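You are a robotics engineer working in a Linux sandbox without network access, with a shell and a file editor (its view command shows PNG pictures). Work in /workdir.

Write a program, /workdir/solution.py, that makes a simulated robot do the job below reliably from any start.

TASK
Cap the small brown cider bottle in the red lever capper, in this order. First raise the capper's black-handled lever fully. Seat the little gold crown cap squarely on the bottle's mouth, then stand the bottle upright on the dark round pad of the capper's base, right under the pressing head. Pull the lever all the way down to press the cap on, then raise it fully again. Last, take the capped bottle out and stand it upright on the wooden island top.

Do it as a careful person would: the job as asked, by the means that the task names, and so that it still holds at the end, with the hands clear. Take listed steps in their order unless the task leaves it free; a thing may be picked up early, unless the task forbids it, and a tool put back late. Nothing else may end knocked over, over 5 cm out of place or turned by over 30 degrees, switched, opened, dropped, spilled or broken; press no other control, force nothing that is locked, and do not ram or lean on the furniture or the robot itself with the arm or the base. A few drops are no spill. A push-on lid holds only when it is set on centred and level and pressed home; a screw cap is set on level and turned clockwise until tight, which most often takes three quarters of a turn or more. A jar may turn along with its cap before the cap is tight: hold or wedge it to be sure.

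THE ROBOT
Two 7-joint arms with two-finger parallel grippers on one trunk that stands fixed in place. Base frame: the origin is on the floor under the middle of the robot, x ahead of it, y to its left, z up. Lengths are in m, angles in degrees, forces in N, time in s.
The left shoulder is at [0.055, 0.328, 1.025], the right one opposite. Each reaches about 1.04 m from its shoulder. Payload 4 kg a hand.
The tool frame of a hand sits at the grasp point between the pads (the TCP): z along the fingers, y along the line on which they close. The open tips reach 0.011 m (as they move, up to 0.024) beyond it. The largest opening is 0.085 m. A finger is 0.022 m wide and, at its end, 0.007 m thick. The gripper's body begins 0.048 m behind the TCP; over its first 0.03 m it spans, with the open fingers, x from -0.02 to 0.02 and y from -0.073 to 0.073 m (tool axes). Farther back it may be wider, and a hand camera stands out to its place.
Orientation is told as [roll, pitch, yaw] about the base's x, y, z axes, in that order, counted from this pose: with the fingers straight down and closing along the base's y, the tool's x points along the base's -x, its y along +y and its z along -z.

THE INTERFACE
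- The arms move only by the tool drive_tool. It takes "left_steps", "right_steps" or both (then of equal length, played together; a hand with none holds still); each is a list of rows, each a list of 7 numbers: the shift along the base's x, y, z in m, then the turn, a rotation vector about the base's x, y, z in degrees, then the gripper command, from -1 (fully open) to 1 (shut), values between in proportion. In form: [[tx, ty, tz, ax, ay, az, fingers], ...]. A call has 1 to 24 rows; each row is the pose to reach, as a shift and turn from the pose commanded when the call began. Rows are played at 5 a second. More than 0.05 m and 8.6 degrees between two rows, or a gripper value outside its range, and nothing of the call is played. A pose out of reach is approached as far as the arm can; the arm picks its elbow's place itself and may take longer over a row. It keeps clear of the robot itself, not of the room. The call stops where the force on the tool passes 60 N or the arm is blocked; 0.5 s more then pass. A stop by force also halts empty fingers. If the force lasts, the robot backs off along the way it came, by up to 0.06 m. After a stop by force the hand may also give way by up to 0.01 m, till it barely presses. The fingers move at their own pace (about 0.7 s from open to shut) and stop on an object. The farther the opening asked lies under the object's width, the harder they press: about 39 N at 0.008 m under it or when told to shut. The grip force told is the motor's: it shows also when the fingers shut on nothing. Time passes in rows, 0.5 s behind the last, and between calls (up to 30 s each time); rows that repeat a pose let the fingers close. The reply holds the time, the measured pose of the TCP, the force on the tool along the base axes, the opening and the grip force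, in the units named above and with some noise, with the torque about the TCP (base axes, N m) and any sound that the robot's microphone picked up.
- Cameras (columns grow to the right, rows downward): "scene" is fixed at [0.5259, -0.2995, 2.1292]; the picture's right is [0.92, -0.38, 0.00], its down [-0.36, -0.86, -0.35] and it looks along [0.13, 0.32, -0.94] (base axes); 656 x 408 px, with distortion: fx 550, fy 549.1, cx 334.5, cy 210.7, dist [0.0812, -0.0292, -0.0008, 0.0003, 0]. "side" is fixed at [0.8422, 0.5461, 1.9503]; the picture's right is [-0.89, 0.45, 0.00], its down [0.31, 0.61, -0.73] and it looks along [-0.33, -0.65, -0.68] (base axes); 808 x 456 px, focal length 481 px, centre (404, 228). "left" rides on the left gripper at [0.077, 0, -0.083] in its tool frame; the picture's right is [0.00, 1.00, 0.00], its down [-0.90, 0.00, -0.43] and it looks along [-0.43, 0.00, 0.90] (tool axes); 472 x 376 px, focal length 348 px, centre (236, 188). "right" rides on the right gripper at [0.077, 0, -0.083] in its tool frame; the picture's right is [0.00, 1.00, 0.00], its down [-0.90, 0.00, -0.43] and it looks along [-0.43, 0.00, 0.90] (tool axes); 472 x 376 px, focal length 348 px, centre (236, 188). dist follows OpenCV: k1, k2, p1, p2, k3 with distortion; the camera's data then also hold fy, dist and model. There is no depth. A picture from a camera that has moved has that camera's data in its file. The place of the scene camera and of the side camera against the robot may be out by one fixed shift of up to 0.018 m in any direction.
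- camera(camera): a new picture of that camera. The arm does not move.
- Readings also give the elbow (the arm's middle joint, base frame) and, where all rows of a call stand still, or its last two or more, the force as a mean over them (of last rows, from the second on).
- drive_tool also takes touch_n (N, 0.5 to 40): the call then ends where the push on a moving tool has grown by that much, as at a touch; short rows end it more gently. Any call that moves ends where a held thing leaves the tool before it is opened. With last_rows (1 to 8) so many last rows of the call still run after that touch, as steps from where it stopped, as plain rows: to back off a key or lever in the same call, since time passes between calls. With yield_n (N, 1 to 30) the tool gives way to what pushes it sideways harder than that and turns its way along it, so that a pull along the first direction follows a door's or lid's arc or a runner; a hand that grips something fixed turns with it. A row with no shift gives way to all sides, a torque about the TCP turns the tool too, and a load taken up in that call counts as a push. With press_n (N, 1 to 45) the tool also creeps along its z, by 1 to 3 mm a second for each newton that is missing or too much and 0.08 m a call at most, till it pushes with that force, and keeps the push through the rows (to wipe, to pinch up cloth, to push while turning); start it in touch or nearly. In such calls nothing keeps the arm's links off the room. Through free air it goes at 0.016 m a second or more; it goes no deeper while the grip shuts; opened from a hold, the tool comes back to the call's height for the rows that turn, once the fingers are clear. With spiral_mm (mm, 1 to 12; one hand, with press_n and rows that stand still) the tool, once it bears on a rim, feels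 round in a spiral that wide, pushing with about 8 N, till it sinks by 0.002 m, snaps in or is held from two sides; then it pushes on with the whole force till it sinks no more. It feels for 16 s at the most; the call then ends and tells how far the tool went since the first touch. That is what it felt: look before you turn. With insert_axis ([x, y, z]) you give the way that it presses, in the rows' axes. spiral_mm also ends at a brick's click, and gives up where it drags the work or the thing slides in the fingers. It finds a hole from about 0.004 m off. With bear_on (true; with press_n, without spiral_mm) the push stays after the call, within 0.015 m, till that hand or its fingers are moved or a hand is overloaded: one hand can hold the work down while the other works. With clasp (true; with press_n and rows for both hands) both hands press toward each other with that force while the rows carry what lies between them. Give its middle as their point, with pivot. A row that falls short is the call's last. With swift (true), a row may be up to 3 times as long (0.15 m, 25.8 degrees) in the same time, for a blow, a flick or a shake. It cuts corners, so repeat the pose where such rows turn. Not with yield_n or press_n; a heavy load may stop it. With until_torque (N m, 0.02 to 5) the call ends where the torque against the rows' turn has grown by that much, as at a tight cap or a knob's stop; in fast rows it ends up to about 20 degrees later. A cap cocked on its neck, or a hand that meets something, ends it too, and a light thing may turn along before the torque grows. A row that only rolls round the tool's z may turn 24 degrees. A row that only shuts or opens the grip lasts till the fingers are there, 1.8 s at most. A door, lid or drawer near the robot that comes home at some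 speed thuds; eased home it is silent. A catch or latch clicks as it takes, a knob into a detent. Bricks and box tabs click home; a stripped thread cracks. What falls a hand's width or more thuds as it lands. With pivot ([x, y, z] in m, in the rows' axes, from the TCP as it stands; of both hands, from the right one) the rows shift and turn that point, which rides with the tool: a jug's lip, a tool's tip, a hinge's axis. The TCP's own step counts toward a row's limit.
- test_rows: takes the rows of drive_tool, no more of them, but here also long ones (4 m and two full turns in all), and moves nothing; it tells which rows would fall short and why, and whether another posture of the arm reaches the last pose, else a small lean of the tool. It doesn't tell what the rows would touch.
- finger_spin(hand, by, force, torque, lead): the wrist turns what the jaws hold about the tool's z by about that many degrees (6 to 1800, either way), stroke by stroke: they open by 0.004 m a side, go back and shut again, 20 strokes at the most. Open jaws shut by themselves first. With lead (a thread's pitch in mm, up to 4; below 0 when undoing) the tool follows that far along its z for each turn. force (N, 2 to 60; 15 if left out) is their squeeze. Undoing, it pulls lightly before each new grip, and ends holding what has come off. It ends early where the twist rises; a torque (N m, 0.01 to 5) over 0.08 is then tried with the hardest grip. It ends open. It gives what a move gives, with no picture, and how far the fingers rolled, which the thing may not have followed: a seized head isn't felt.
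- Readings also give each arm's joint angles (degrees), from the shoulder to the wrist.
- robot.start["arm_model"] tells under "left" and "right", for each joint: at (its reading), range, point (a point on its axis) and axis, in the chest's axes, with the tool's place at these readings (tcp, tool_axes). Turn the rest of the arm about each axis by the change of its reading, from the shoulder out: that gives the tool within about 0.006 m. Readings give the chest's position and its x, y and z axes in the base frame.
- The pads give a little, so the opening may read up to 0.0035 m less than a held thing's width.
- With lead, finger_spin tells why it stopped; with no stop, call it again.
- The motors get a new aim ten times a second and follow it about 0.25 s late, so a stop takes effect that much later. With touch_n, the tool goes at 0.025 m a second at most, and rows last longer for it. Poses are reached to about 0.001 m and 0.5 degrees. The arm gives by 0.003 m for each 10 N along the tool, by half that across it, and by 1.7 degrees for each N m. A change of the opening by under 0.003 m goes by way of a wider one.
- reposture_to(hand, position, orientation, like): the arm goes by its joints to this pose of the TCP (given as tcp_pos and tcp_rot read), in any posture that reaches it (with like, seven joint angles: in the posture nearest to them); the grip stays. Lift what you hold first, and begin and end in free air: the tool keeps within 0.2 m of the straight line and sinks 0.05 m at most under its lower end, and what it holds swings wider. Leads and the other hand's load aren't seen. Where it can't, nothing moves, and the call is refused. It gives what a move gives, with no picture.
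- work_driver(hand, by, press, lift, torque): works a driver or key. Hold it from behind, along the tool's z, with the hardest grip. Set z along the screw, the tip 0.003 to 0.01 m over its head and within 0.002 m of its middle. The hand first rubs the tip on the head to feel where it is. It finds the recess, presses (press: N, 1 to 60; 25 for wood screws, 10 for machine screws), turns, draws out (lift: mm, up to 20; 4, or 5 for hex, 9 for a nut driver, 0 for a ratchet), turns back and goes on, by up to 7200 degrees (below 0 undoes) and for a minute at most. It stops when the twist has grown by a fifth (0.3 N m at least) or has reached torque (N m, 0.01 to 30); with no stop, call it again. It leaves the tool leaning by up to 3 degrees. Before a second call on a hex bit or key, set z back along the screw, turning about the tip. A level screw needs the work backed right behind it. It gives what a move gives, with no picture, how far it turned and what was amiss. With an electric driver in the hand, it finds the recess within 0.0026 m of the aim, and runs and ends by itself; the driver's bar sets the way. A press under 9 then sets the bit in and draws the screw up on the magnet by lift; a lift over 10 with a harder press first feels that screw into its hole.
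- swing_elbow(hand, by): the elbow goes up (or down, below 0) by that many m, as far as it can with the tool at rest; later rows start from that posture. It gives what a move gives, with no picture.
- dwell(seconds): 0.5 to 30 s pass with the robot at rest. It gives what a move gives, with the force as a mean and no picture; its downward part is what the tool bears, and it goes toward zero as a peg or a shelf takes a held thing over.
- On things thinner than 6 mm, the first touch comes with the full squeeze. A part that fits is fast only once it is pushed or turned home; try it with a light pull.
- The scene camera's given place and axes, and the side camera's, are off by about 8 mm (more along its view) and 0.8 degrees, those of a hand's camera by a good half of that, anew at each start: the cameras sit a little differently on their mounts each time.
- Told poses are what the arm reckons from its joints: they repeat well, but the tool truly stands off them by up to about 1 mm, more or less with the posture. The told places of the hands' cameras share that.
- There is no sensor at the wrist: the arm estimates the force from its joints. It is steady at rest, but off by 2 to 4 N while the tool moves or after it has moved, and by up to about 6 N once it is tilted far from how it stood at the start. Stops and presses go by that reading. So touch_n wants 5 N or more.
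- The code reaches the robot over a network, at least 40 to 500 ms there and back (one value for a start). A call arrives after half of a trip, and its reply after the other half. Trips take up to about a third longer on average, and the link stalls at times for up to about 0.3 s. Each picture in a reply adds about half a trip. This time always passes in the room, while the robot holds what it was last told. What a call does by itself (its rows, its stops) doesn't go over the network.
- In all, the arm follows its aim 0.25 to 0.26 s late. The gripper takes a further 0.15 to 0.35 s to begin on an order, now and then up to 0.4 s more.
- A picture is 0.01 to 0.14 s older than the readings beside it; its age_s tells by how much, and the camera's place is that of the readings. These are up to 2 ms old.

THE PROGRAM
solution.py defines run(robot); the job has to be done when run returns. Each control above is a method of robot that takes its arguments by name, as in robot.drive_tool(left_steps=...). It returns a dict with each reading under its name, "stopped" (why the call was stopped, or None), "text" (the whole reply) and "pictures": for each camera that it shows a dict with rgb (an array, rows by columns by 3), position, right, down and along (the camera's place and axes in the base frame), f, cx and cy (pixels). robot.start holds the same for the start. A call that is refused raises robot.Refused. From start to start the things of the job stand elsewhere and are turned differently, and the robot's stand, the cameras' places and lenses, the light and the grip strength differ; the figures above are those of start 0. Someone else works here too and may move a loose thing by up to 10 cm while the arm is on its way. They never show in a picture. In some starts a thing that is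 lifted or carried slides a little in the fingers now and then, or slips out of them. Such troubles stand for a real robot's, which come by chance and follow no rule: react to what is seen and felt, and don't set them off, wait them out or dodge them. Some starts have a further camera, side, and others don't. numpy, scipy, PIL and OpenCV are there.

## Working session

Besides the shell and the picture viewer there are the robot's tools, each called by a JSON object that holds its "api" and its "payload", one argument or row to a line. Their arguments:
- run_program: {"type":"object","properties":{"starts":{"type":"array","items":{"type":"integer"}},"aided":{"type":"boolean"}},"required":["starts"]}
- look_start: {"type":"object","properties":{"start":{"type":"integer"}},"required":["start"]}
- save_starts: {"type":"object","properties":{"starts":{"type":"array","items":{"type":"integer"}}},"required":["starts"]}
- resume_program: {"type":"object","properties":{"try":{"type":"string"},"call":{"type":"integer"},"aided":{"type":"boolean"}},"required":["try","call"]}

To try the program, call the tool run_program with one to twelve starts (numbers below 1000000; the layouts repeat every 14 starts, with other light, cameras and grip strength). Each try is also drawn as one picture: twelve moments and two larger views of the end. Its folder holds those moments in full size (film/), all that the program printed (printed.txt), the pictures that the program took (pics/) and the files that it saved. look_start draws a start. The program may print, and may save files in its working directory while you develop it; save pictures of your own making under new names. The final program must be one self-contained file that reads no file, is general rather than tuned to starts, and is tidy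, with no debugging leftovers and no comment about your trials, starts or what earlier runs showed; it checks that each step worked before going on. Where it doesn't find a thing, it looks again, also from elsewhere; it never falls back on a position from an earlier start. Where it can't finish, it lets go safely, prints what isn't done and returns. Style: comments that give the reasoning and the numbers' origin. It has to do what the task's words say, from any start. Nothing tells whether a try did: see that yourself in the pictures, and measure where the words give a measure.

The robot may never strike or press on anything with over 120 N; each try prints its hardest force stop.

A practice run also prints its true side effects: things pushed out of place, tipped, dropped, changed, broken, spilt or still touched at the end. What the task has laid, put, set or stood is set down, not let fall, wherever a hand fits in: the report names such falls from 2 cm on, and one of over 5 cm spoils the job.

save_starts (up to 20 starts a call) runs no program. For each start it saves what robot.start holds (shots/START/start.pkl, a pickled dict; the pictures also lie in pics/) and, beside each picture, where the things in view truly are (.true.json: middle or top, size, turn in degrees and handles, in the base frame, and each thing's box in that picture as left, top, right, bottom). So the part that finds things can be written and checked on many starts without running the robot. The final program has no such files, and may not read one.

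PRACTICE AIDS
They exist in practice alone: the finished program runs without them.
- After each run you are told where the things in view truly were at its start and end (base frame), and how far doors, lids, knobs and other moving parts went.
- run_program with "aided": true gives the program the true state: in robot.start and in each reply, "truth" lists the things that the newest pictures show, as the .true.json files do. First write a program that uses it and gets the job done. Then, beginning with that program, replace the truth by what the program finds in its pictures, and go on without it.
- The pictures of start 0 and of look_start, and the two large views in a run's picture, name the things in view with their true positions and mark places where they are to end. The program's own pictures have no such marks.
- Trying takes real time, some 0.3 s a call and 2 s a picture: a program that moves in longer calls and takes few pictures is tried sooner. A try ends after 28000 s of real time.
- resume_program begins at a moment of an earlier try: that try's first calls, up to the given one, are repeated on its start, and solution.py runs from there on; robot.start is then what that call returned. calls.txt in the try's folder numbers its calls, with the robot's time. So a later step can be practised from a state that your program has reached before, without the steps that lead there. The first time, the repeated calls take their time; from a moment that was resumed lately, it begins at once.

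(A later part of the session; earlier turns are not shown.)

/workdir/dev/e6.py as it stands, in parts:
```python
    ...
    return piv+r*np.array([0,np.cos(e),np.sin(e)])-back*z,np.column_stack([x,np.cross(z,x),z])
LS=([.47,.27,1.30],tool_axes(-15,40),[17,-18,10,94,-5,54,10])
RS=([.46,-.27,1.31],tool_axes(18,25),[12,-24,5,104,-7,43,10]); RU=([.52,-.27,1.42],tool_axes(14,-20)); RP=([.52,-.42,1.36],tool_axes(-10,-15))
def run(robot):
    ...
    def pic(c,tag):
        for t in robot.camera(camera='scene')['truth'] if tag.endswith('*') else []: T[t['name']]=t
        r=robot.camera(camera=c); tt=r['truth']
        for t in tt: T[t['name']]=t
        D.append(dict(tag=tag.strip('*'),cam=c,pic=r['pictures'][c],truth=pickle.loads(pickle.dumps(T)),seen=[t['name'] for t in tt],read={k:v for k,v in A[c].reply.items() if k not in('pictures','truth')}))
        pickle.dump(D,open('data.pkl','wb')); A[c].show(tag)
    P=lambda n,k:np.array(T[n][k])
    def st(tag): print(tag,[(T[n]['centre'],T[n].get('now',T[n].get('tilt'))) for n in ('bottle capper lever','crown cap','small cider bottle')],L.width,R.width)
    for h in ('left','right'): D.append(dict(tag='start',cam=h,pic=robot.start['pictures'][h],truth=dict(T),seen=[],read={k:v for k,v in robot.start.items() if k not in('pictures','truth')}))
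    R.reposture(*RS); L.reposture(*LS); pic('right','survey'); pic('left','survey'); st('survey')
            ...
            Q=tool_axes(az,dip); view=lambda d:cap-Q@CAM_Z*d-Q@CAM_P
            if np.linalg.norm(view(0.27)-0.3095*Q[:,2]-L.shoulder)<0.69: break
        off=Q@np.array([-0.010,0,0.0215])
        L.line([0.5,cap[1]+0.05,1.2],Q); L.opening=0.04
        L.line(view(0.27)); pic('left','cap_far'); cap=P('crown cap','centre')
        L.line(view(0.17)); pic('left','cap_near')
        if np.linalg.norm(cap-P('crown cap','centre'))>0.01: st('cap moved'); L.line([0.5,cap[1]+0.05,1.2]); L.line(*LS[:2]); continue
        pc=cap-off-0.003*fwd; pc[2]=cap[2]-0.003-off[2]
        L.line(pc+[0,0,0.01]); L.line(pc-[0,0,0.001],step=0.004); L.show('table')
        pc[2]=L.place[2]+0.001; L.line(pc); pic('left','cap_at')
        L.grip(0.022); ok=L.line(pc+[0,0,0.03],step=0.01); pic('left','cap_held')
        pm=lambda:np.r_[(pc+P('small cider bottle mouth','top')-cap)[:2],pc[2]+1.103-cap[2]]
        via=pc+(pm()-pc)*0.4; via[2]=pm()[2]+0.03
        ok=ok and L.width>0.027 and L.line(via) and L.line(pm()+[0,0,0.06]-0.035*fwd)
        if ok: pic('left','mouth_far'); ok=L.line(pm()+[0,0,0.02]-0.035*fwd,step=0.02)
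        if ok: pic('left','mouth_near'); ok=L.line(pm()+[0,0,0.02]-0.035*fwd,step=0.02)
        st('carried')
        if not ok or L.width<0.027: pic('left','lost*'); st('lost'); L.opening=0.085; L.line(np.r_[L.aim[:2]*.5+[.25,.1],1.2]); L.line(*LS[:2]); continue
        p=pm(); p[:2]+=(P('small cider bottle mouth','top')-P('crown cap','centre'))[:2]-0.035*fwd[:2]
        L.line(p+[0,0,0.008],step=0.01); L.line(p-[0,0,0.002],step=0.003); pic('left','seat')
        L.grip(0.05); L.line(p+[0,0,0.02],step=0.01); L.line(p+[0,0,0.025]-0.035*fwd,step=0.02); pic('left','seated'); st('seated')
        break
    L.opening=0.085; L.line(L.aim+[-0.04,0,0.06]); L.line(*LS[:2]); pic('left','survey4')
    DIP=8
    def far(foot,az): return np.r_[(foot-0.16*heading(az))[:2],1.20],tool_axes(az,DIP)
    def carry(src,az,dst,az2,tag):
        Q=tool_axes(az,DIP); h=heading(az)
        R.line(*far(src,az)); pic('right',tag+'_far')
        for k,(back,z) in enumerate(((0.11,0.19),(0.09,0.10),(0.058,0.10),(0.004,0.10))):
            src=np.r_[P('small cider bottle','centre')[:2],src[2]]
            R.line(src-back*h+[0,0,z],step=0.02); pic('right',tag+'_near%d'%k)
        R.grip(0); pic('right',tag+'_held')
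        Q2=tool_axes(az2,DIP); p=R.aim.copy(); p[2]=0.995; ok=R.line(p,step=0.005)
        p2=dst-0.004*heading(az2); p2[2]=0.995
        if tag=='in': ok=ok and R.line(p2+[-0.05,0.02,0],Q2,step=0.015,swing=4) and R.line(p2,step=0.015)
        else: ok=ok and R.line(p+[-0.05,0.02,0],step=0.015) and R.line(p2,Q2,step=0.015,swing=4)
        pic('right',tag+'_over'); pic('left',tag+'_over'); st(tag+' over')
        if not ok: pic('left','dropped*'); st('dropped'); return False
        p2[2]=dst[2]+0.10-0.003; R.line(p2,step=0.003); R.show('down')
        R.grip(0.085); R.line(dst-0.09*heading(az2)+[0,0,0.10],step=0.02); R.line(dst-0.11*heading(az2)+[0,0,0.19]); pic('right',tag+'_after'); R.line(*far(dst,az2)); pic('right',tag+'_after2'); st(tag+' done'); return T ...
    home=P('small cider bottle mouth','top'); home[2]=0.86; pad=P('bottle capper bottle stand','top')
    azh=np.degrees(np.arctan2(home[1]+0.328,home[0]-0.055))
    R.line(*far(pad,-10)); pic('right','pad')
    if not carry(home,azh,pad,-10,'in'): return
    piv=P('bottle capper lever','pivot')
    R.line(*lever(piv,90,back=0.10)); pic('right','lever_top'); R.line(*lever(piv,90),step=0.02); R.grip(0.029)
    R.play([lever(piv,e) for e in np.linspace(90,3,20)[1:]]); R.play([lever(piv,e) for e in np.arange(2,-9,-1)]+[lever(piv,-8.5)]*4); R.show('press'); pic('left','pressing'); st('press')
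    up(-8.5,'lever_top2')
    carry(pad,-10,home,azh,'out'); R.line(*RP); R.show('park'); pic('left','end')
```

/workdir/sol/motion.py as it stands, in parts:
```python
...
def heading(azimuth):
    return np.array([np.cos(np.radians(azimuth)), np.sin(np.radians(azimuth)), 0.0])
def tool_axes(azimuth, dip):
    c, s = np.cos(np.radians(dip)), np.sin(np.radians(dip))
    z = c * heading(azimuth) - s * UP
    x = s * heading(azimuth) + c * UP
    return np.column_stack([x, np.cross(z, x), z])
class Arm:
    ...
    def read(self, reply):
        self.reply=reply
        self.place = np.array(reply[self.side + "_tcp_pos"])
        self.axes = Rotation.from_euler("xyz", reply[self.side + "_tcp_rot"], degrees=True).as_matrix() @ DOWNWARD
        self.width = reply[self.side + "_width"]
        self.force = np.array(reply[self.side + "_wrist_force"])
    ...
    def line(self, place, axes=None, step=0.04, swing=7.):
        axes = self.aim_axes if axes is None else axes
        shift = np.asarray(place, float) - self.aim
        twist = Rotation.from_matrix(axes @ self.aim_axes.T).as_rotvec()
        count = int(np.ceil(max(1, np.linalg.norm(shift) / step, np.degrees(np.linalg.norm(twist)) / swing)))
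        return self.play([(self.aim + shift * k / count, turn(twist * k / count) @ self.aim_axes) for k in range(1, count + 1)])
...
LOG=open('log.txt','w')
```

View /tmp/s1.png

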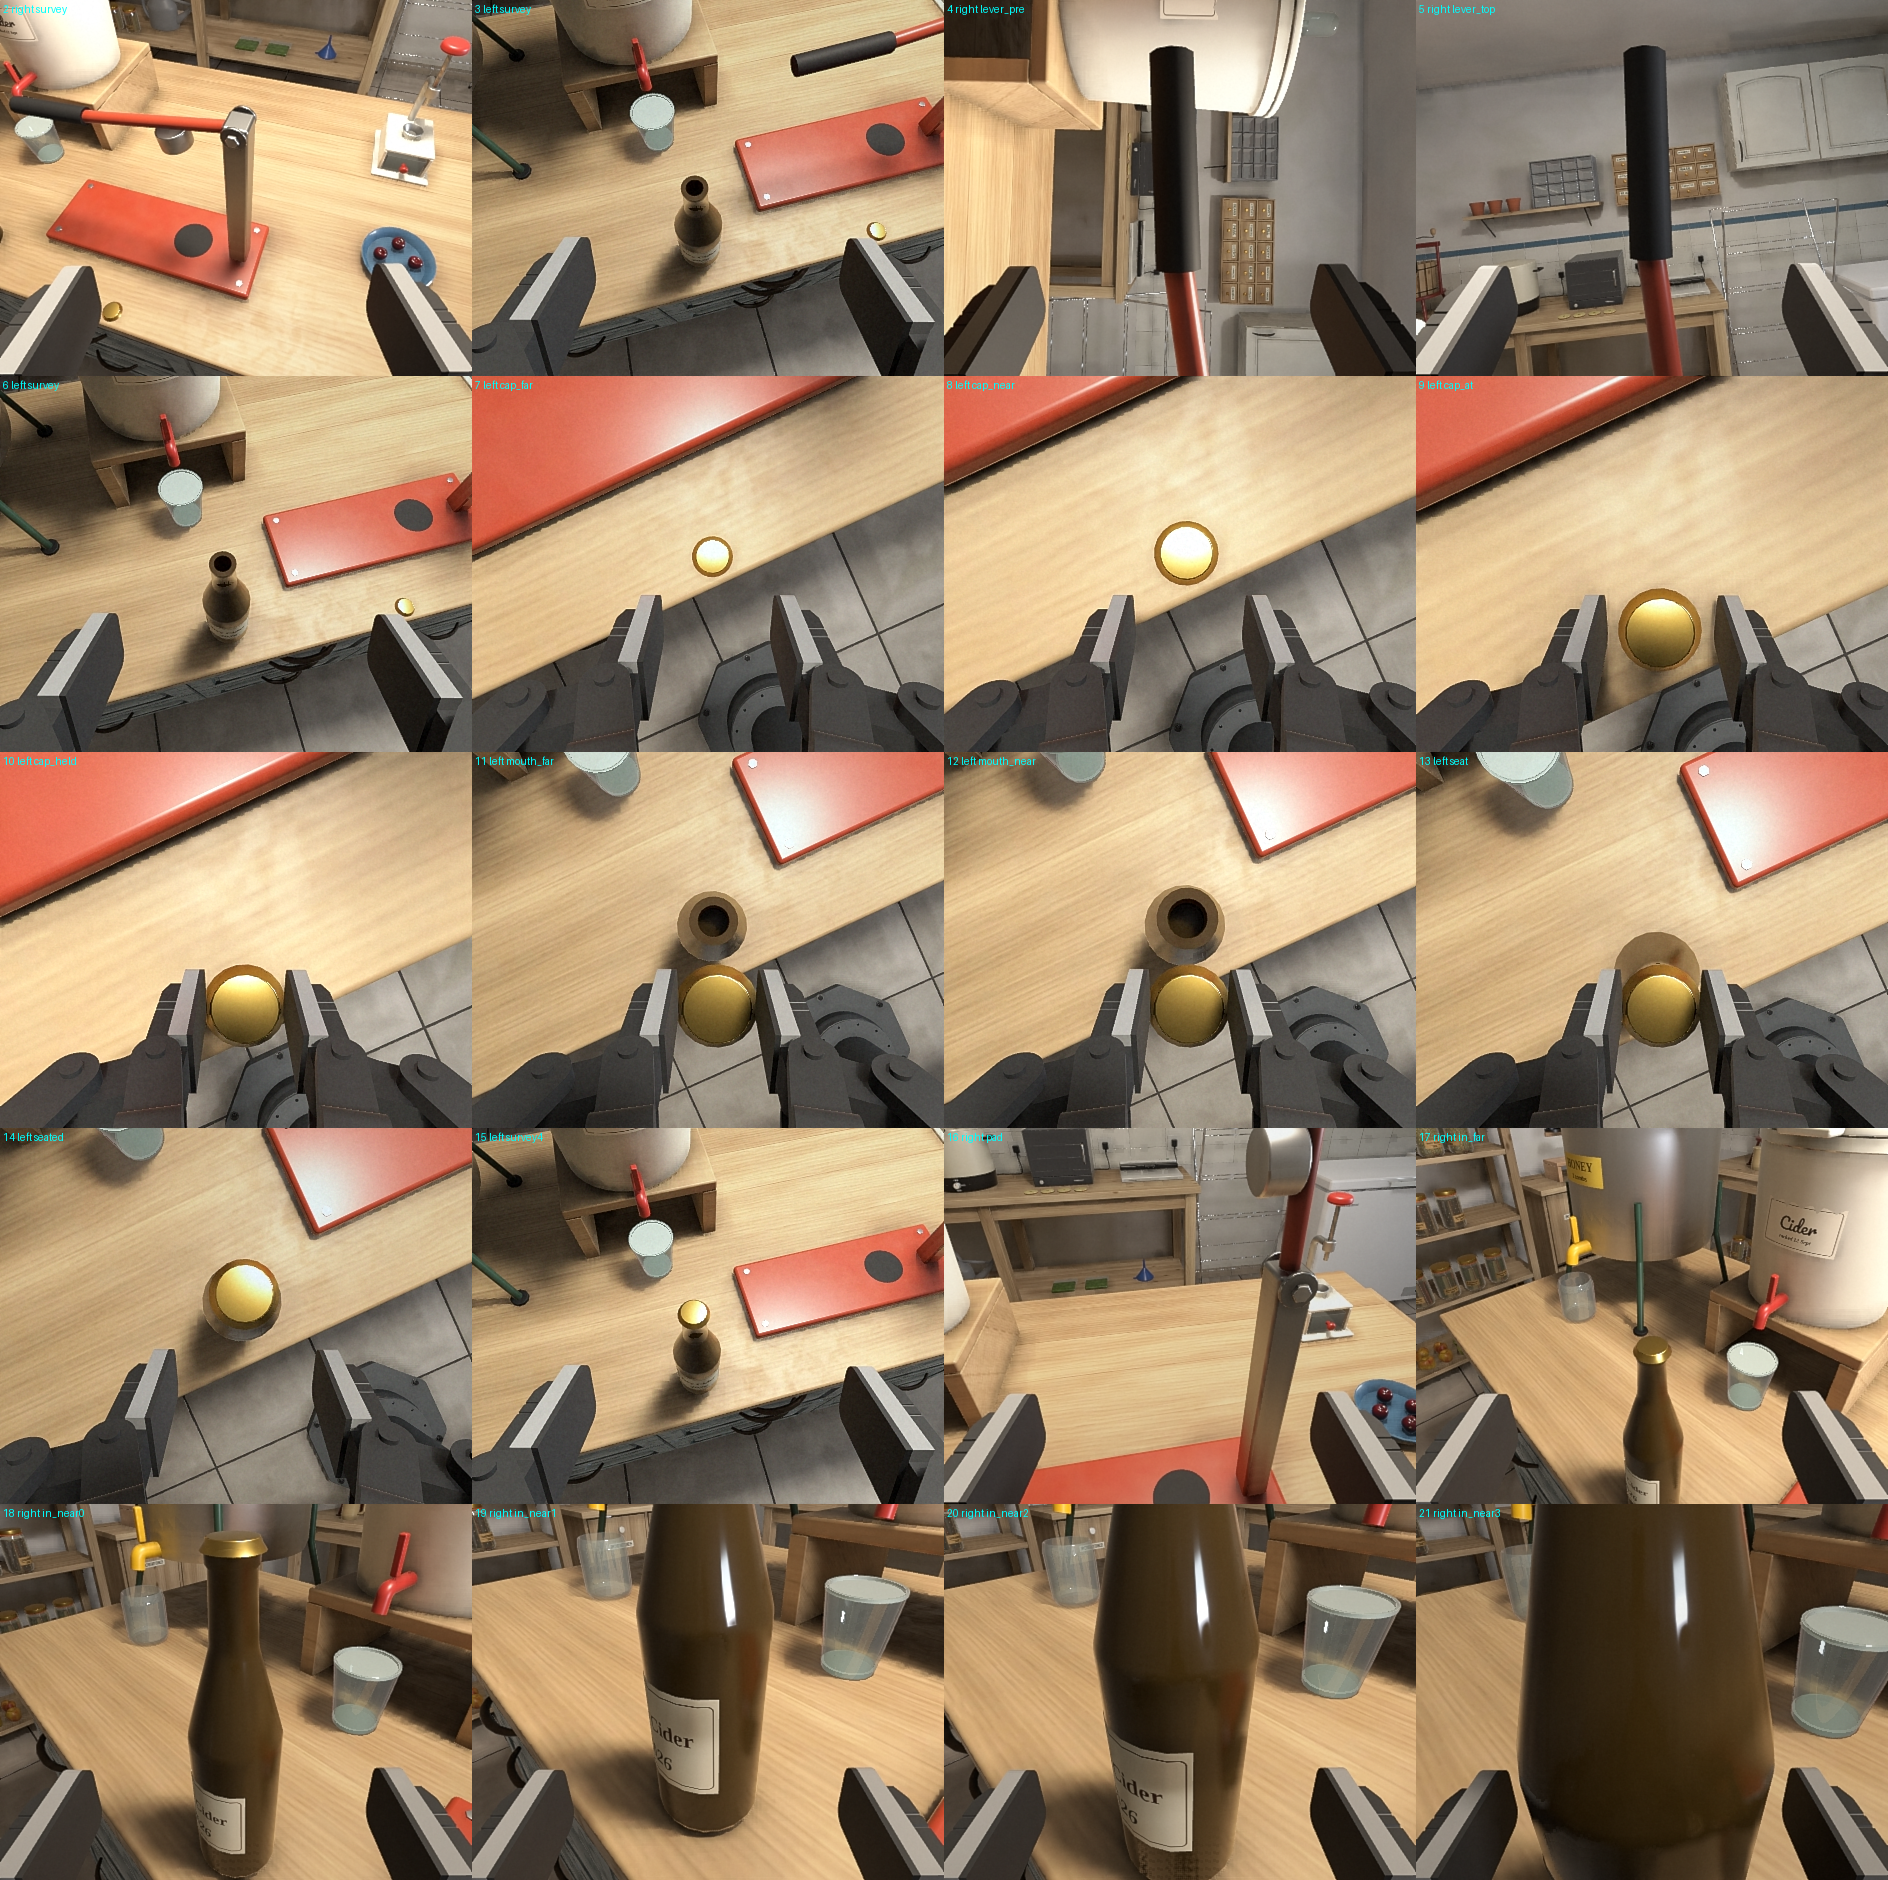

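View /tmp/s2.png

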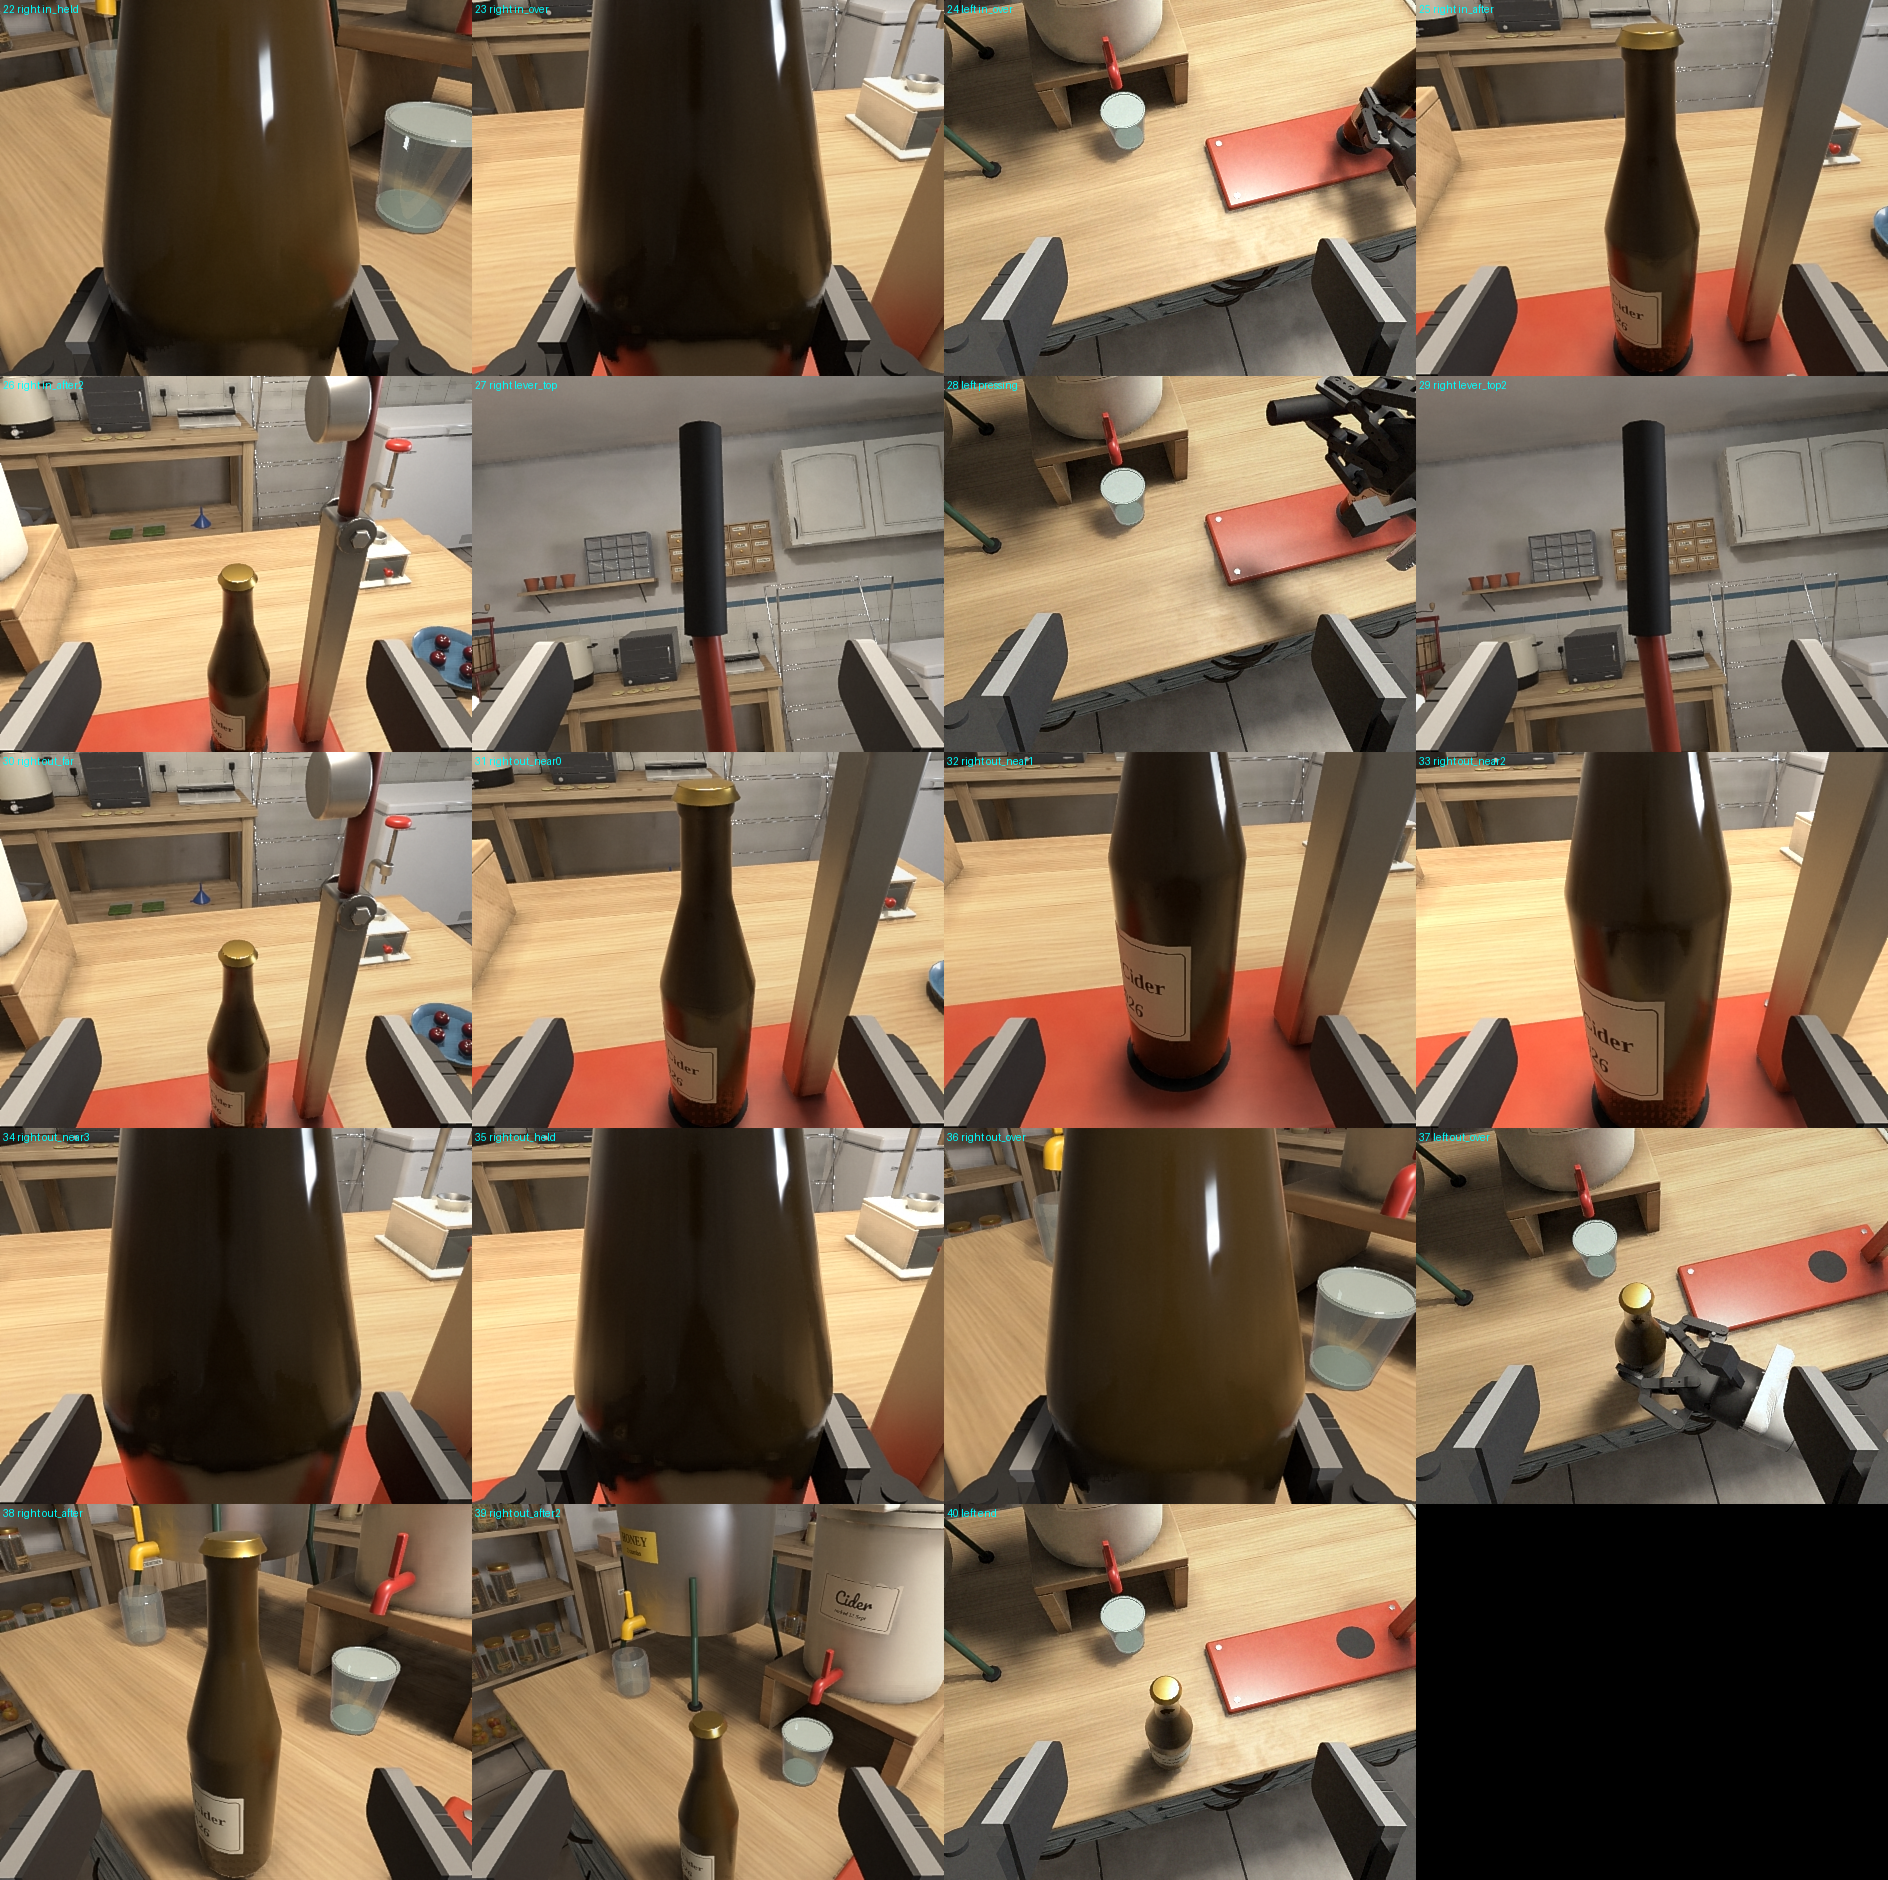

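```bash
cd /workdir; python - <<'E'
s=open('dev/e6.py').read()
s=s.replace("LS=([.47,.27,1.30],tool_axes(-15,40),[17,-18,10,94,-5,54,10])","LS=([.42,.17,1.30],tool_axes(-18,42),[20,-20,0,94,0,54,0]); LP=([.47,.45,1.38],tool_axes(-40,35))")
s=s.replace("L.line(*LS[:2]); pic('left','survey4')","L.line(*LP); pic('left','park')")
s=s.replace("R.line(*far(pad,-10)); pic('right','pad')","R.line(*far(pad,-10)); R.line(pad-0.11*heading(-10)+[0,0,0.16],tool_axes(-10,25)); pic('right','pad'); R.line(*far(pad,-10))")
s=s.replace("def st(tag): print(tag,","def st(tag): print(tag,",).replace("L.width,R.width)\n","L.width,R.width,file=None if tag in('cap moved','lost','dropped','out done') else LOG)\n")
s=s.replace("((0.11,0.19),(0.09,0.10)","((0.12,0.205),(0.09,0.10)").replace("dst-0.11*heading(az2)+[0,0,0.19]","dst-0.12*heading(az2)+[0,0,0.205]")
s=s.replace("L.line(pc-[0,0,0.001],step=0.004)","L.line(pc-[0,0,0.002],step=0.004)")
open('dev/e6.py','w').write(s)
E
cat sol/motion.py dev/e6.py > solution.py
```

```text
(no output)
```

{"api": "run_program", "payload": {
  "starts": [140,141,142,143,144,145,146,149,152,153],
  "aided": true
}}

```text
start 140: the program ran to its end; ended at 168 s after 109 calls; force stops 0; side effects: none; picture: runs/013_start140/film.png
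truly, at the start (base frame, m): bottle capper lever middle [0.77, -0.033, 1.13], turned to 10.0 degrees (shut -88.0, open 10.0); crown cap middle [0.599, -0.027, 0.863], turned -116.0 degrees; small cider bottle mouth top [0.606, 0.166, 1.1], turned 10.0 degrees; small cider bottle middle [0.606, 0.166, 0.98], turned 10.0 degrees; bottle capper bottle stand top [0.77, -0.11, 0.88], turned -180.0 degrees; bottling island top [0.6, 0.0, 0.86], turned 90.0 degrees
truly, at the end (base frame, m): bottle capper lever middle [0.77, -0.188, 1.325], turned to -88.0 degrees (shut -88.0, open 10.0); crown cap middle [0.606, 0.167, 1.103], turned -116.0 degrees; small cider bottle mouth top [0.606, 0.167, 1.1], turned 10.0 degrees; small cider bottle middle [0.606, 0.167, 0.98], turned 10.0 degrees; bottle capper bottle stand top [0.77, -0.11, 0.88], turned -180.0 degrees; bottling island top [0.6, 0.0, 0.86], turned 90.0 degrees
truly, parts that move: bottle capper lever turns from -88 (shut) to 10 (open) degrees: 10 at the start, -88 to 10 on the way, -88 at the end; cider vat tap turns from 0 (shut) to 60 (open) degrees: 0 at the start, 0 to 0 on the way, 0 at the end; bottling island middle top drawer slides from 0 (shut) to 190 (open) mm: 0 at the start, 0 to 0 on the way, 0 at the end; cider vat lid turns from 0 (shut) to 100 (open) degrees: -0 at the start, -0 to -0 on the way, -0 at the end; bottling island right top drawer slides from 0 (shut) to 190 (open) mm: -0 at the start, -0 to -0 on the way, -0 at the end; bottling island middle middle drawer slides from 0 (shut) to 190 (open) mm: 0 at the start, 0 to 0 on the way, 0 at the end
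out done [([0.77, -0.188, 1.325], -88.0), ([0.606, 0.167, 1.103], 0), ([0.606, 0.167, 0.98], 0)] 0.0852 0.0848

start 141: the program ran to its end; ended at 179 s after 127 calls; force stops 0; side effects: none; picture: runs/013_start141/film.png
truly, at the start (base frame, m): bottle capper lever middle [0.765, -0.033, 1.13], turned to 10.0 degrees (shut -88.0, open 10.0); crown cap middle [0.564, -0.013, 0.863], turned 150.0 degrees; small cider bottle mouth top [0.587, 0.242, 1.1], turned 86.0 degrees; small cider bottle middle [0.587, 0.242, 0.98], turned 86.0 degrees; bottle capper bottle stand top [0.765, -0.11, 0.88], turned -180.0 degrees; bottling island top [0.6, 0.0, 0.86], turned 90.0 degrees
truly, at the end (base frame, m): bottle capper lever middle [0.765, -0.188, 1.325], turned to -88.0 degrees (shut -88.0, open 10.0); crown cap middle [0.588, 0.241, 1.103], turned 142.0 degrees; small cider bottle mouth top [0.588, 0.242, 1.1], turned 86.0 degrees; small cider bottle middle [0.588, 0.242, 0.98], turned 86.0 degrees; bottle capper bottle stand top [0.765, -0.11, 0.88], turned -180.0 degrees; bottling island top [0.6, 0.0, 0.86], turned 90.0 degrees
truly, parts that move: bottle capper lever turns from -88 (shut) to 10 (open) degrees: 10 at the start, -88 to 10 on the way, -88 at the end; cider vat tap turns from 0 (shut) to 60 (open) degrees: 0 at the start, 0 to 0 on the way, 0 at the end; bottling island middle top drawer slides from 0 (shut) to 190 (open) mm: 0 at the start, 0 to 0 on the way, 0 at the end; cider vat lid turns from 0 (shut) to 100 (open) degrees: -0 at the start, -0 to -0 on the way, -0 at the end; bottling island right top drawer slides from 0 (shut) to 190 (open) mm: -0 at the start, -0 to -0 on the way, -0 at the end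; bottling island middle middle drawer slides from 0 (shut) to 190 (open) mm: 0 at the start, 0 to 0 on the way, 0 at the end; bottling island left top drawer slides from 0 (shut) to 190 (open) mm: 0 at the start, 0 to 0 on the way, 0 at the end
lost [([0.765, -0.188, 1.325], -88.0), ([0.629, -0.021, 0.863], 0), ([0.587, 0.242, 0.98], 0)] 0.0215 0.0851
out done [([0.765, -0.188, 1.325], -88.0), ([0.588, 0.241, 1.103], 0), ([0.588, 0.242, 0.98], 0)] 0.0851 0.0851

start 142: the program ran to its end; ended at 197 s after 109 calls; force stops 0; side effects: none; picture: runs/013_start142/film.png
truly, at the start (base frame, m): bottle capper lever middle [0.73, -0.067, 1.13], turned to 10.0 degrees (shut -88.0, open 10.0); crown cap middle [0.555, 0.019, 0.863], turned 104.0 degrees; small cider bottle mouth top [0.572, 0.194, 1.1], turned 91.0 degrees; small cider bottle middle [0.572, 0.194, 0.98], turned 91.0 degrees; bottle capper bottle stand top [0.73, -0.144, 0.88], turned -180.0 degrees; bottling island top [0.6, 0.0, 0.86], turned 90.0 degrees
truly, at the end (base frame, m): bottle capper lever middle [0.73, -0.222, 1.325], turned to -88.0 degrees (shut -88.0, open 10.0); crown cap middle [0.573, 0.194, 1.103], turned 103.0 degrees; small cider bottle mouth top [0.573, 0.194, 1.1], turned 90.0 degrees; small cider bottle middle [0.573, 0.194, 0.98], turned 90.0 degrees; bottle capper bottle stand top [0.73, -0.144, 0.88], turned -180.0 degrees; bottling island top [0.6, 0.0, 0.86], turned 90.0 degrees
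truly, parts that move: bottle capper lever turns from -88 (shut) to 10 (open) degrees: 10 at the start, -88 to 10 on the way, -88 at the end; cider vat tap turns from 0 (shut) to 60 (open) degrees: 0 at the start, 0 to 0 on the way, 0 at the end; bottling island middle top drawer slides from 0 (shut) to 190 (open) mm: 0 at the start, 0 to 0 on the way, 0 at the end; cider vat lid turns from 0 (shut) to 100 (open) degrees: -0 at the start, -0 to -0 on the way, -0 at the end; bottling island middle middle drawer slides from 0 (shut) to 190 (open) mm: 0 at the start, 0 to 0 on the way, 0 at the end; bottling island right top drawer slides from 0 (shut) to 190 (open) mm: -0 at the start, -0 to -0 on the way, -0 at the end
out done [([0.73, -0.222, 1.325], -88.0), ([0.573, 0.194, 1.103], 0), ([0.573, 0.194, 0.98], 0)] 0.0851 0.0851

start 143: the program ran to its end; ended at 179 s after 111 calls; force stops 0; side effects: none; picture: runs/013_start143/film.png
truly, at the start (base frame, m): bottle capper lever middle [0.802, -0.033, 1.13], turned to 10.0 degrees (shut -88.0, open 10.0); crown cap middle [0.619, 0.015, 0.863], turned -151.0 degrees; small cider bottle mouth top [0.578, 0.247, 1.1], turned -179.0 degrees; small cider bottle middle [0.578, 0.247, 0.98], turned -179.0 degrees; bottle capper bottle stand top [0.802, -0.11, 0.88], turned -180.0 degrees; bottling island top [0.6, 0.0, 0.86], turned 90.0 degrees
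truly, at the end (base frame, m): bottle capper lever middle [0.802, -0.188, 1.325], turned to -88.0 degrees (shut -88.0, open 10.0); crown cap middle [0.578, 0.248, 1.103], turned -150.0 degrees; small cider bottle mouth top [0.578, 0.248, 1.1], turned -178.0 degrees; small cider bottle middle [0.578, 0.248, 0.98], turned -178.0 degrees; bottle capper bottle stand top [0.802, -0.11, 0.88], turned -180.0 degrees; bottling island top [0.6, 0.0, 0.86], turned 90.0 degrees
truly, parts that move: bottle capper lever turns from -88 (shut) to 10 (open) degrees: 10 at the start, -88 to 10 on the way, -88 at the end; cider vat tap turns from 0 (shut) to 60 (open) degrees: 0 at the start, 0 to 0 on the way, 0 at the end; bottling island middle top drawer slides from 0 (shut) to 190 (open) mm: 0 at the start, 0 to 0 on the way, 0 at the end; cider vat lid turns from 0 (shut) to 100 (open) degrees: -0 at the start, -0 to -0 on the way, -0 at the end; bottling island middle middle drawer slides from 0 (shut) to 190 (open) mm: 0 at the start, 0 to 0 on the way, 0 at the end; bottling island right top drawer slides from 0 (shut) to 190 (open) mm: -0 at the start, -0 to -0 on the way, -0 at the end; bottling island left top drawer slides from 0 (shut) to 190 (open) mm: 0 at the start, 0 to 0 on the way, 0 at the end
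out done [([0.802, -0.188, 1.325], -88.0), ([0.578, 0.248, 1.103], 0), ([0.578, 0.248, 0.98], 0)] 0.0853 0.0853

start 144: the program ran to its end; ended at 162 s after 109 calls; force stops 0; side effects: none; picture: runs/013_start144/film.png
truly, at the start (base frame, m): bottle capper lever middle [0.73, -0.085, 1.13], turned to 10.0 degrees (shut -88.0, open 10.0); crown cap middle [0.621, -0.078, 0.863], turned -90.0 degrees; small cider bottle mouth top [0.585, 0.186, 1.1], turned 32.0 degrees; small cider bottle middle [0.585, 0.186, 0.98], turned 32.0 degrees; bottle capper bottle stand top [0.73, -0.162, 0.88], turned -180.0 degrees; bottling island top [0.6, 0.0, 0.86], turned 90.0 degrees
truly, at the end (base frame, m): bottle capper lever middle [0.73, -0.24, 1.325], turned to -88.0 degrees (shut -88.0, open 10.0); crown cap middle [0.586, 0.186, 1.103], turned -93.0 degrees; small cider bottle mouth top [0.586, 0.185, 1.1], turned 29.0 degrees; small cider bottle middle [0.586, 0.185, 0.98], turned 29.0 degrees; bottle capper bottle stand top [0.73, -0.162, 0.88], turned -180.0 degrees; bottling island top [0.6, 0.0, 0.86], turned 90.0 degrees
truly, parts that move: bottle capper lever turns from -88 (shut) to 10 (open) degrees: 10 at the start, -88 to 10 on the way, -88 at the end; cider vat tap turns from 0 (shut) to 60 (open) degrees: 0 at the start, 0 to 0 on the way, 0 at the end; bottling island middle top drawer slides from 0 (shut) to 190 (open) mm: 0 at the start, 0 to 0 on the way, 0 at the end; cider vat lid turns from 0 (shut) to 100 (open) degrees: -0 at the start, -0 to -0 on the way, -0 at the end; bottling island right top drawer slides from 0 (shut) to 190 (open) mm: -0 at the start, -0 to -0 on the way, -0 at the end; bottling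 island middle middle drawer slides from 0 (shut) to 190 (open) mm: 0 at the start, 0 to 0 on the way, 0 at the end; cherry stoner stone drawer slides from 0 (shut) to 75 (open) mm: 0 at the start, 0 to 0 on the way, 0 at the end
out done [([0.73, -0.24, 1.325], -88.0), ([0.586, 0.186, 1.103], 0), ([0.586, 0.185, 0.98], 0)] 0.0849 0.0853

start 145: the program ran to its end; ended at 172 s after 109 calls; force stops 0; side effects: none; picture: runs/013_start145/film.png
truly, at the start (base frame, m): bottle capper lever middle [0.818, -0.083, 1.13], turned to 10.0 degrees (shut -88.0, open 10.0); crown cap middle [0.577, -0.102, 0.863], turned -66.0 degrees; small cider bottle mouth top [0.589, 0.131, 1.1], turned -63.0 degrees; small cider bottle middle [0.589, 0.131, 0.98], turned -63.0 degrees; bottle capper bottle stand top [0.818, -0.16, 0.88], turned -180.0 degrees; bottling island top [0.6, -0.05, 0.86], turned 90.0 degrees
truly, at the end (base frame, m): bottle capper lever middle [0.818, -0.238, 1.325], turned to -88.0 degrees (shut -88.0, open 10.0); crown cap middle [0.59, 0.132, 1.103], turned -64.0 degrees; small cider bottle mouth top [0.589, 0.132, 1.1], turned -63.0 degrees; small cider bottle middle [0.589, 0.132, 0.98], turned -63.0 degrees; bottle capper bottle stand top [0.818, -0.16, 0.88], turned -180.0 degrees; bottling island top [0.6, -0.05, 0.86], turned 90.0 degrees
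truly, parts that move: bottle capper lever turns from -88 (shut) to 10 (open) degrees: 10 at the start, -88 to 10 on the way, -88 at the end; cider vat tap turns from 0 (shut) to 60 (open) degrees: 0 at the start, 0 to 0 on the way, 0 at the end; bottling island middle top drawer slides from 0 (shut) to 190 (open) mm: 0 at the start, 0 to 0 on the way, 0 at the end; cider vat lid turns from 0 (shut) to 100 (open) degrees: -0 at the start, -0 to -0 on the way, -0 at the end; bottling island right top drawer slides from 0 (shut) to 190 (open) mm: -0 at the start, -0 to -0 on the way, -0 at the end; bottling island middle middle drawer slides from 0 (shut) to 190 (open) mm: 0 at the start, 0 to 0 on the way, 0 at the end; cherry stoner plunger slides from 0 (shut) to 62 (open) mm: -0 at the start, -0 to -0 on the way, -0 at the end; cherry stoner stone drawer slides from 0 (shut) to 75 (open) mm: 0 at the start, 0 to 0 on the way, 0 at the end
out done [([0.818, -0.238, 1.325], -88.0), ([0.59, 0.132, 1.103], 0), ([0.589, 0.132, 0.98], 0)] 0.0851 0.0851

start 146: the program ran to its end; ended at 156 s after 109 calls; force stops 0; side effects: none; picture: runs/013_start146/film.png
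truly, at the start (base frame, m): bottle capper lever middle [0.73, -0.024, 1.13], turned to 10.0 degrees (shut -88.0, open 10.0); crown cap middle [0.605, 0.065, 0.863], turned 73.0 degrees; small cider bottle mouth top [0.65, 0.266, 1.1], turned 15.0 degrees; small cider bottle middle [0.65, 0.266, 0.98], turned 15.0 degrees; bottle capper bottle stand top [0.73, -0.101, 0.88], turned -180.0 degrees; bottling island top [0.6, 0.05, 0.86], turned 90.0 degrees
truly, at the end (base frame, m): bottle capper lever middle [0.73, -0.179, 1.325], turned to -88.0 degrees (shut -88.0, open 10.0); crown cap middle [0.65, 0.265, 1.103], turned 72.0 degrees; small cider bottle mouth top [0.65, 0.265, 1.1], turned 14.0 degrees; small cider bottle middle [0.65, 0.265, 0.98], turned 14.0 degrees; bottle capper bottle stand top [0.73, -0.101, 0.88], turned -180.0 degrees; bottling island top [0.6, 0.05, 0.86], turned 90.0 degrees
truly, parts that move: bottle capper lever turns from -88 (shut) to 10 (open) degrees: 10 at the start, -88 to 10 on the way, -88 at the end; cider vat tap turns from 0 (shut) to 60 (open) degrees: 0 at the start, 0 to 0 on the way, 0 at the end; bottling island middle top drawer slides from 0 (shut) to 190 (open) mm: 0 at the start, 0 to 0 on the way, 0 at the end; cider vat lid turns from 0 (shut) to 100 (open) degrees: -0 at the start, -0 to -0 on the way, -0 at the end; bottling island middle middle drawer slides from 0 (shut) to 190 (open) mm: 0 at the start, 0 to 0 on the way, 0 at the end; bottling island right top drawer slides from 0 (shut) to 190 (open) mm: -0 at the start, -0 to -0 on the way, -0 at the end
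out done [([0.73, -0.179, 1.325], -88.0), ([0.65, 0.265, 1.103], 0), ([0.65, 0.265, 0.98], 0)] 0.0852 0.0852

start 149: the program ran to its end; ended at 163 s after 109 calls; force stops 0; side effects: none; picture: runs/013_start149/film.png
truly, at the start (base frame, m): bottle capper lever middle [0.678, -0.033, 1.13], turned to 10.0 degrees (shut -88.0, open 10.0); crown cap middle [0.552, -0.003, 0.863], turned -67.0 degrees; small cider bottle mouth top [0.595, 0.257, 1.1], turned 102.0 degrees; small cider bottle middle [0.595, 0.257, 0.98], turned 102.0 degrees; bottle capper bottle stand top [0.678, -0.11, 0.88], turned -180.0 degrees; bottling island top [0.6, 0.0, 0.86], turned 90.0 degrees
truly, at the end (base frame, m): bottle capper lever middle [0.678, -0.188, 1.325], turned to -88.0 degrees (shut -88.0, open 10.0); crown cap middle [0.595, 0.257, 1.103], turned -68.0 degrees; small cider bottle mouth top [0.595, 0.258, 1.1], turned 101.0 degrees; small cider bottle middle [0.595, 0.258, 0.98], turned 101.0 degrees; bottle capper bottle stand top [0.678, -0.11, 0.88], turned 180.0 degrees; bottling island top [0.6, 0.0, 0.86], turned 90.0 degrees
truly, parts that move: bottle capper lever turns from -88 (shut) to 10 (open) degrees: 10 at the start, -88 to 10 on the way, -88 at the end; cider vat tap turns from 0 (shut) to 60 (open) degrees: 0 at the start, 0 to 0 on the way, 0 at the end; bottling island middle top drawer slides from 0 (shut) to 190 (open) mm: 0 at the start, 0 to 0 on the way, 0 at the end; cider vat lid turns from 0 (shut) to 100 (open) degrees: -0 at the start, -0 to -0 on the way, -0 at the end; bottling island right top drawer slides from 0 (shut) to 190 (open) mm: -0 at the start, -0 to -0 on the way, -0 at the end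; bottling island left top drawer slides from 0 (shut) to 190 (open) mm: 0 at the start, 0 to 0 on the way, 0 at the end
out done [([0.678, -0.188, 1.325], -88.0), ([0.595, 0.257, 1.103], 0), ([0.595, 0.258, 0.98], 0)] 0.0851 0.0851

start 152: the program ran to its end; ended at 197 s after 109 calls; force stops 0; side effects: none; picture: runs/013_start152/film.png
truly, at the start (base frame, m): bottle capper lever middle [0.794, 0.017, 1.13], turned to 10.0 degrees (shut -88.0, open 10.0); crown cap middle [0.59, 0.053, 0.863], turned 54.0 degrees; small cider bottle mouth top [0.565, 0.261, 1.1], turned -2.0 degrees; small cider bottle middle [0.565, 0.261, 0.98], turned -2.0 degrees; bottle capper bottle stand top [0.794, -0.06, 0.88], turned -180.0 degrees; bottling island top [0.6, 0.05, 0.86], turned 90.0 degrees
truly, at the end (base frame, m): bottle capper lever middle [0.794, -0.138, 1.325], turned to -88.0 degrees (shut -88.0, open 10.0); crown cap middle [0.566, 0.261, 1.103], turned 53.0 degrees; small cider bottle mouth top [0.566, 0.261, 1.1], turned -3.0 degrees; small cider bottle middle [0.566, 0.261, 0.98], turned -3.0 degrees; bottle capper bottle stand top [0.794, -0.06, 0.88], turned 180.0 degrees; bottling island top [0.6, 0.05, 0.86], turned 90.0 degrees
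truly, parts that move: bottle capper lever turns from -88 (shut) to 10 (open) degrees: 10 at the start, -88 to 10 on the way, -88 at the end; cider vat tap turns from 0 (shut) to 60 (open) degrees: 0 at the start, 0 to 0 on the way, 0 at the end; bottling island middle top drawer slides from 0 (shut) to 190 (open) mm: 0 at the start, 0 to 0 on the way, 0 at the end; cider vat lid turns from 0 (shut) to 100 (open) degrees: -0 at the start, -0 to -0 on the way, -0 at the end; bottling island middle middle drawer slides from 0 (shut) to 190 (open) mm: 0 at the start, 0 to 0 on the way, 0 at the end; bottling island right top drawer slides from 0 (shut) to 190 (open) mm: -0 at the start, -0 to -0 on the way, -0 at the end; cherry stoner stone drawer slides from 0 (shut) to 75 (open) mm: 0 at the start, 0 to 0 on the way, 0 at the end
out done [([0.794, -0.138, 1.325], -88.0), ([0.566, 0.261, 1.103], 0), ([0.566, 0.261, 0.98], 0)] 0.0851 0.0851

start 153: the program ran to its end; ended at 158 s after 109 calls; force stops 0; side effects: none; picture: runs/013_start153/film.png
truly, at the start (base frame, m): bottle capper lever middle [0.73, -0.135, 1.13], turned to 10.0 degrees (shut -88.0, open 10.0); crown cap middle [0.612, -0.103, 0.863], turned -66.0 degrees; small cider bottle mouth top [0.569, 0.135, 1.1], turned -135.0 degrees; small cider bottle middle [0.569, 0.135, 0.98], turned -135.0 degrees; bottle capper bottle stand top [0.73, -0.212, 0.88], turned -180.0 degrees; bottling island top [0.6, -0.05, 0.86], turned 90.0 degrees
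truly, at the end (base frame, m): bottle capper lever middle [0.73, -0.29, 1.325], turned to -88.0 degrees (shut -88.0, open 10.0); crown cap middle [0.569, 0.135, 1.103], turned -66.0 degrees; small cider bottle mouth top [0.569, 0.135, 1.1], turned -135.0 degrees; small cider bottle middle [0.569, 0.135, 0.98], turned -135.0 degrees; bottle capper bottle stand top [0.73, -0.212, 0.88], turned -180.0 degrees; bottling island top [0.6, -0.05, 0.86], turned 90.0 degrees
truly, parts that move: bottle capper lever turns from -88 (shut) to 10 (open) degrees: 10 at the start, -88 to 10 on the way, -88 at the end; cider vat tap turns from 0 (shut) to 60 (open) degrees: 0 at the start, 0 to 0 on the way, 0 at the end; bottling island middle top drawer slides from 0 (shut) to 190 (open) mm: 0 at the start, 0 to 0 on the way, 0 at the end; cider vat lid turns from 0 (shut) to 100 (open) degrees: -0 at the start, -0 to -0 on the way, -0 at the end; bottling island right top drawer slides from 0 (shut) to 190 (open) mm: -0 at the start, -0 to -0 on the way, -0 at the end; bottling island middle middle drawer slides from 0 (shut) to 190 (open) mm: 0 at the start, 0 to 0 on the way, 0 at the end
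out done [([0.73, -0.29, 1.325], -88.0), ([0.569, 0.135, 1.103], 0), ([0.569, 0.135, 0.98], 0)] 0.0851 0.0847
```

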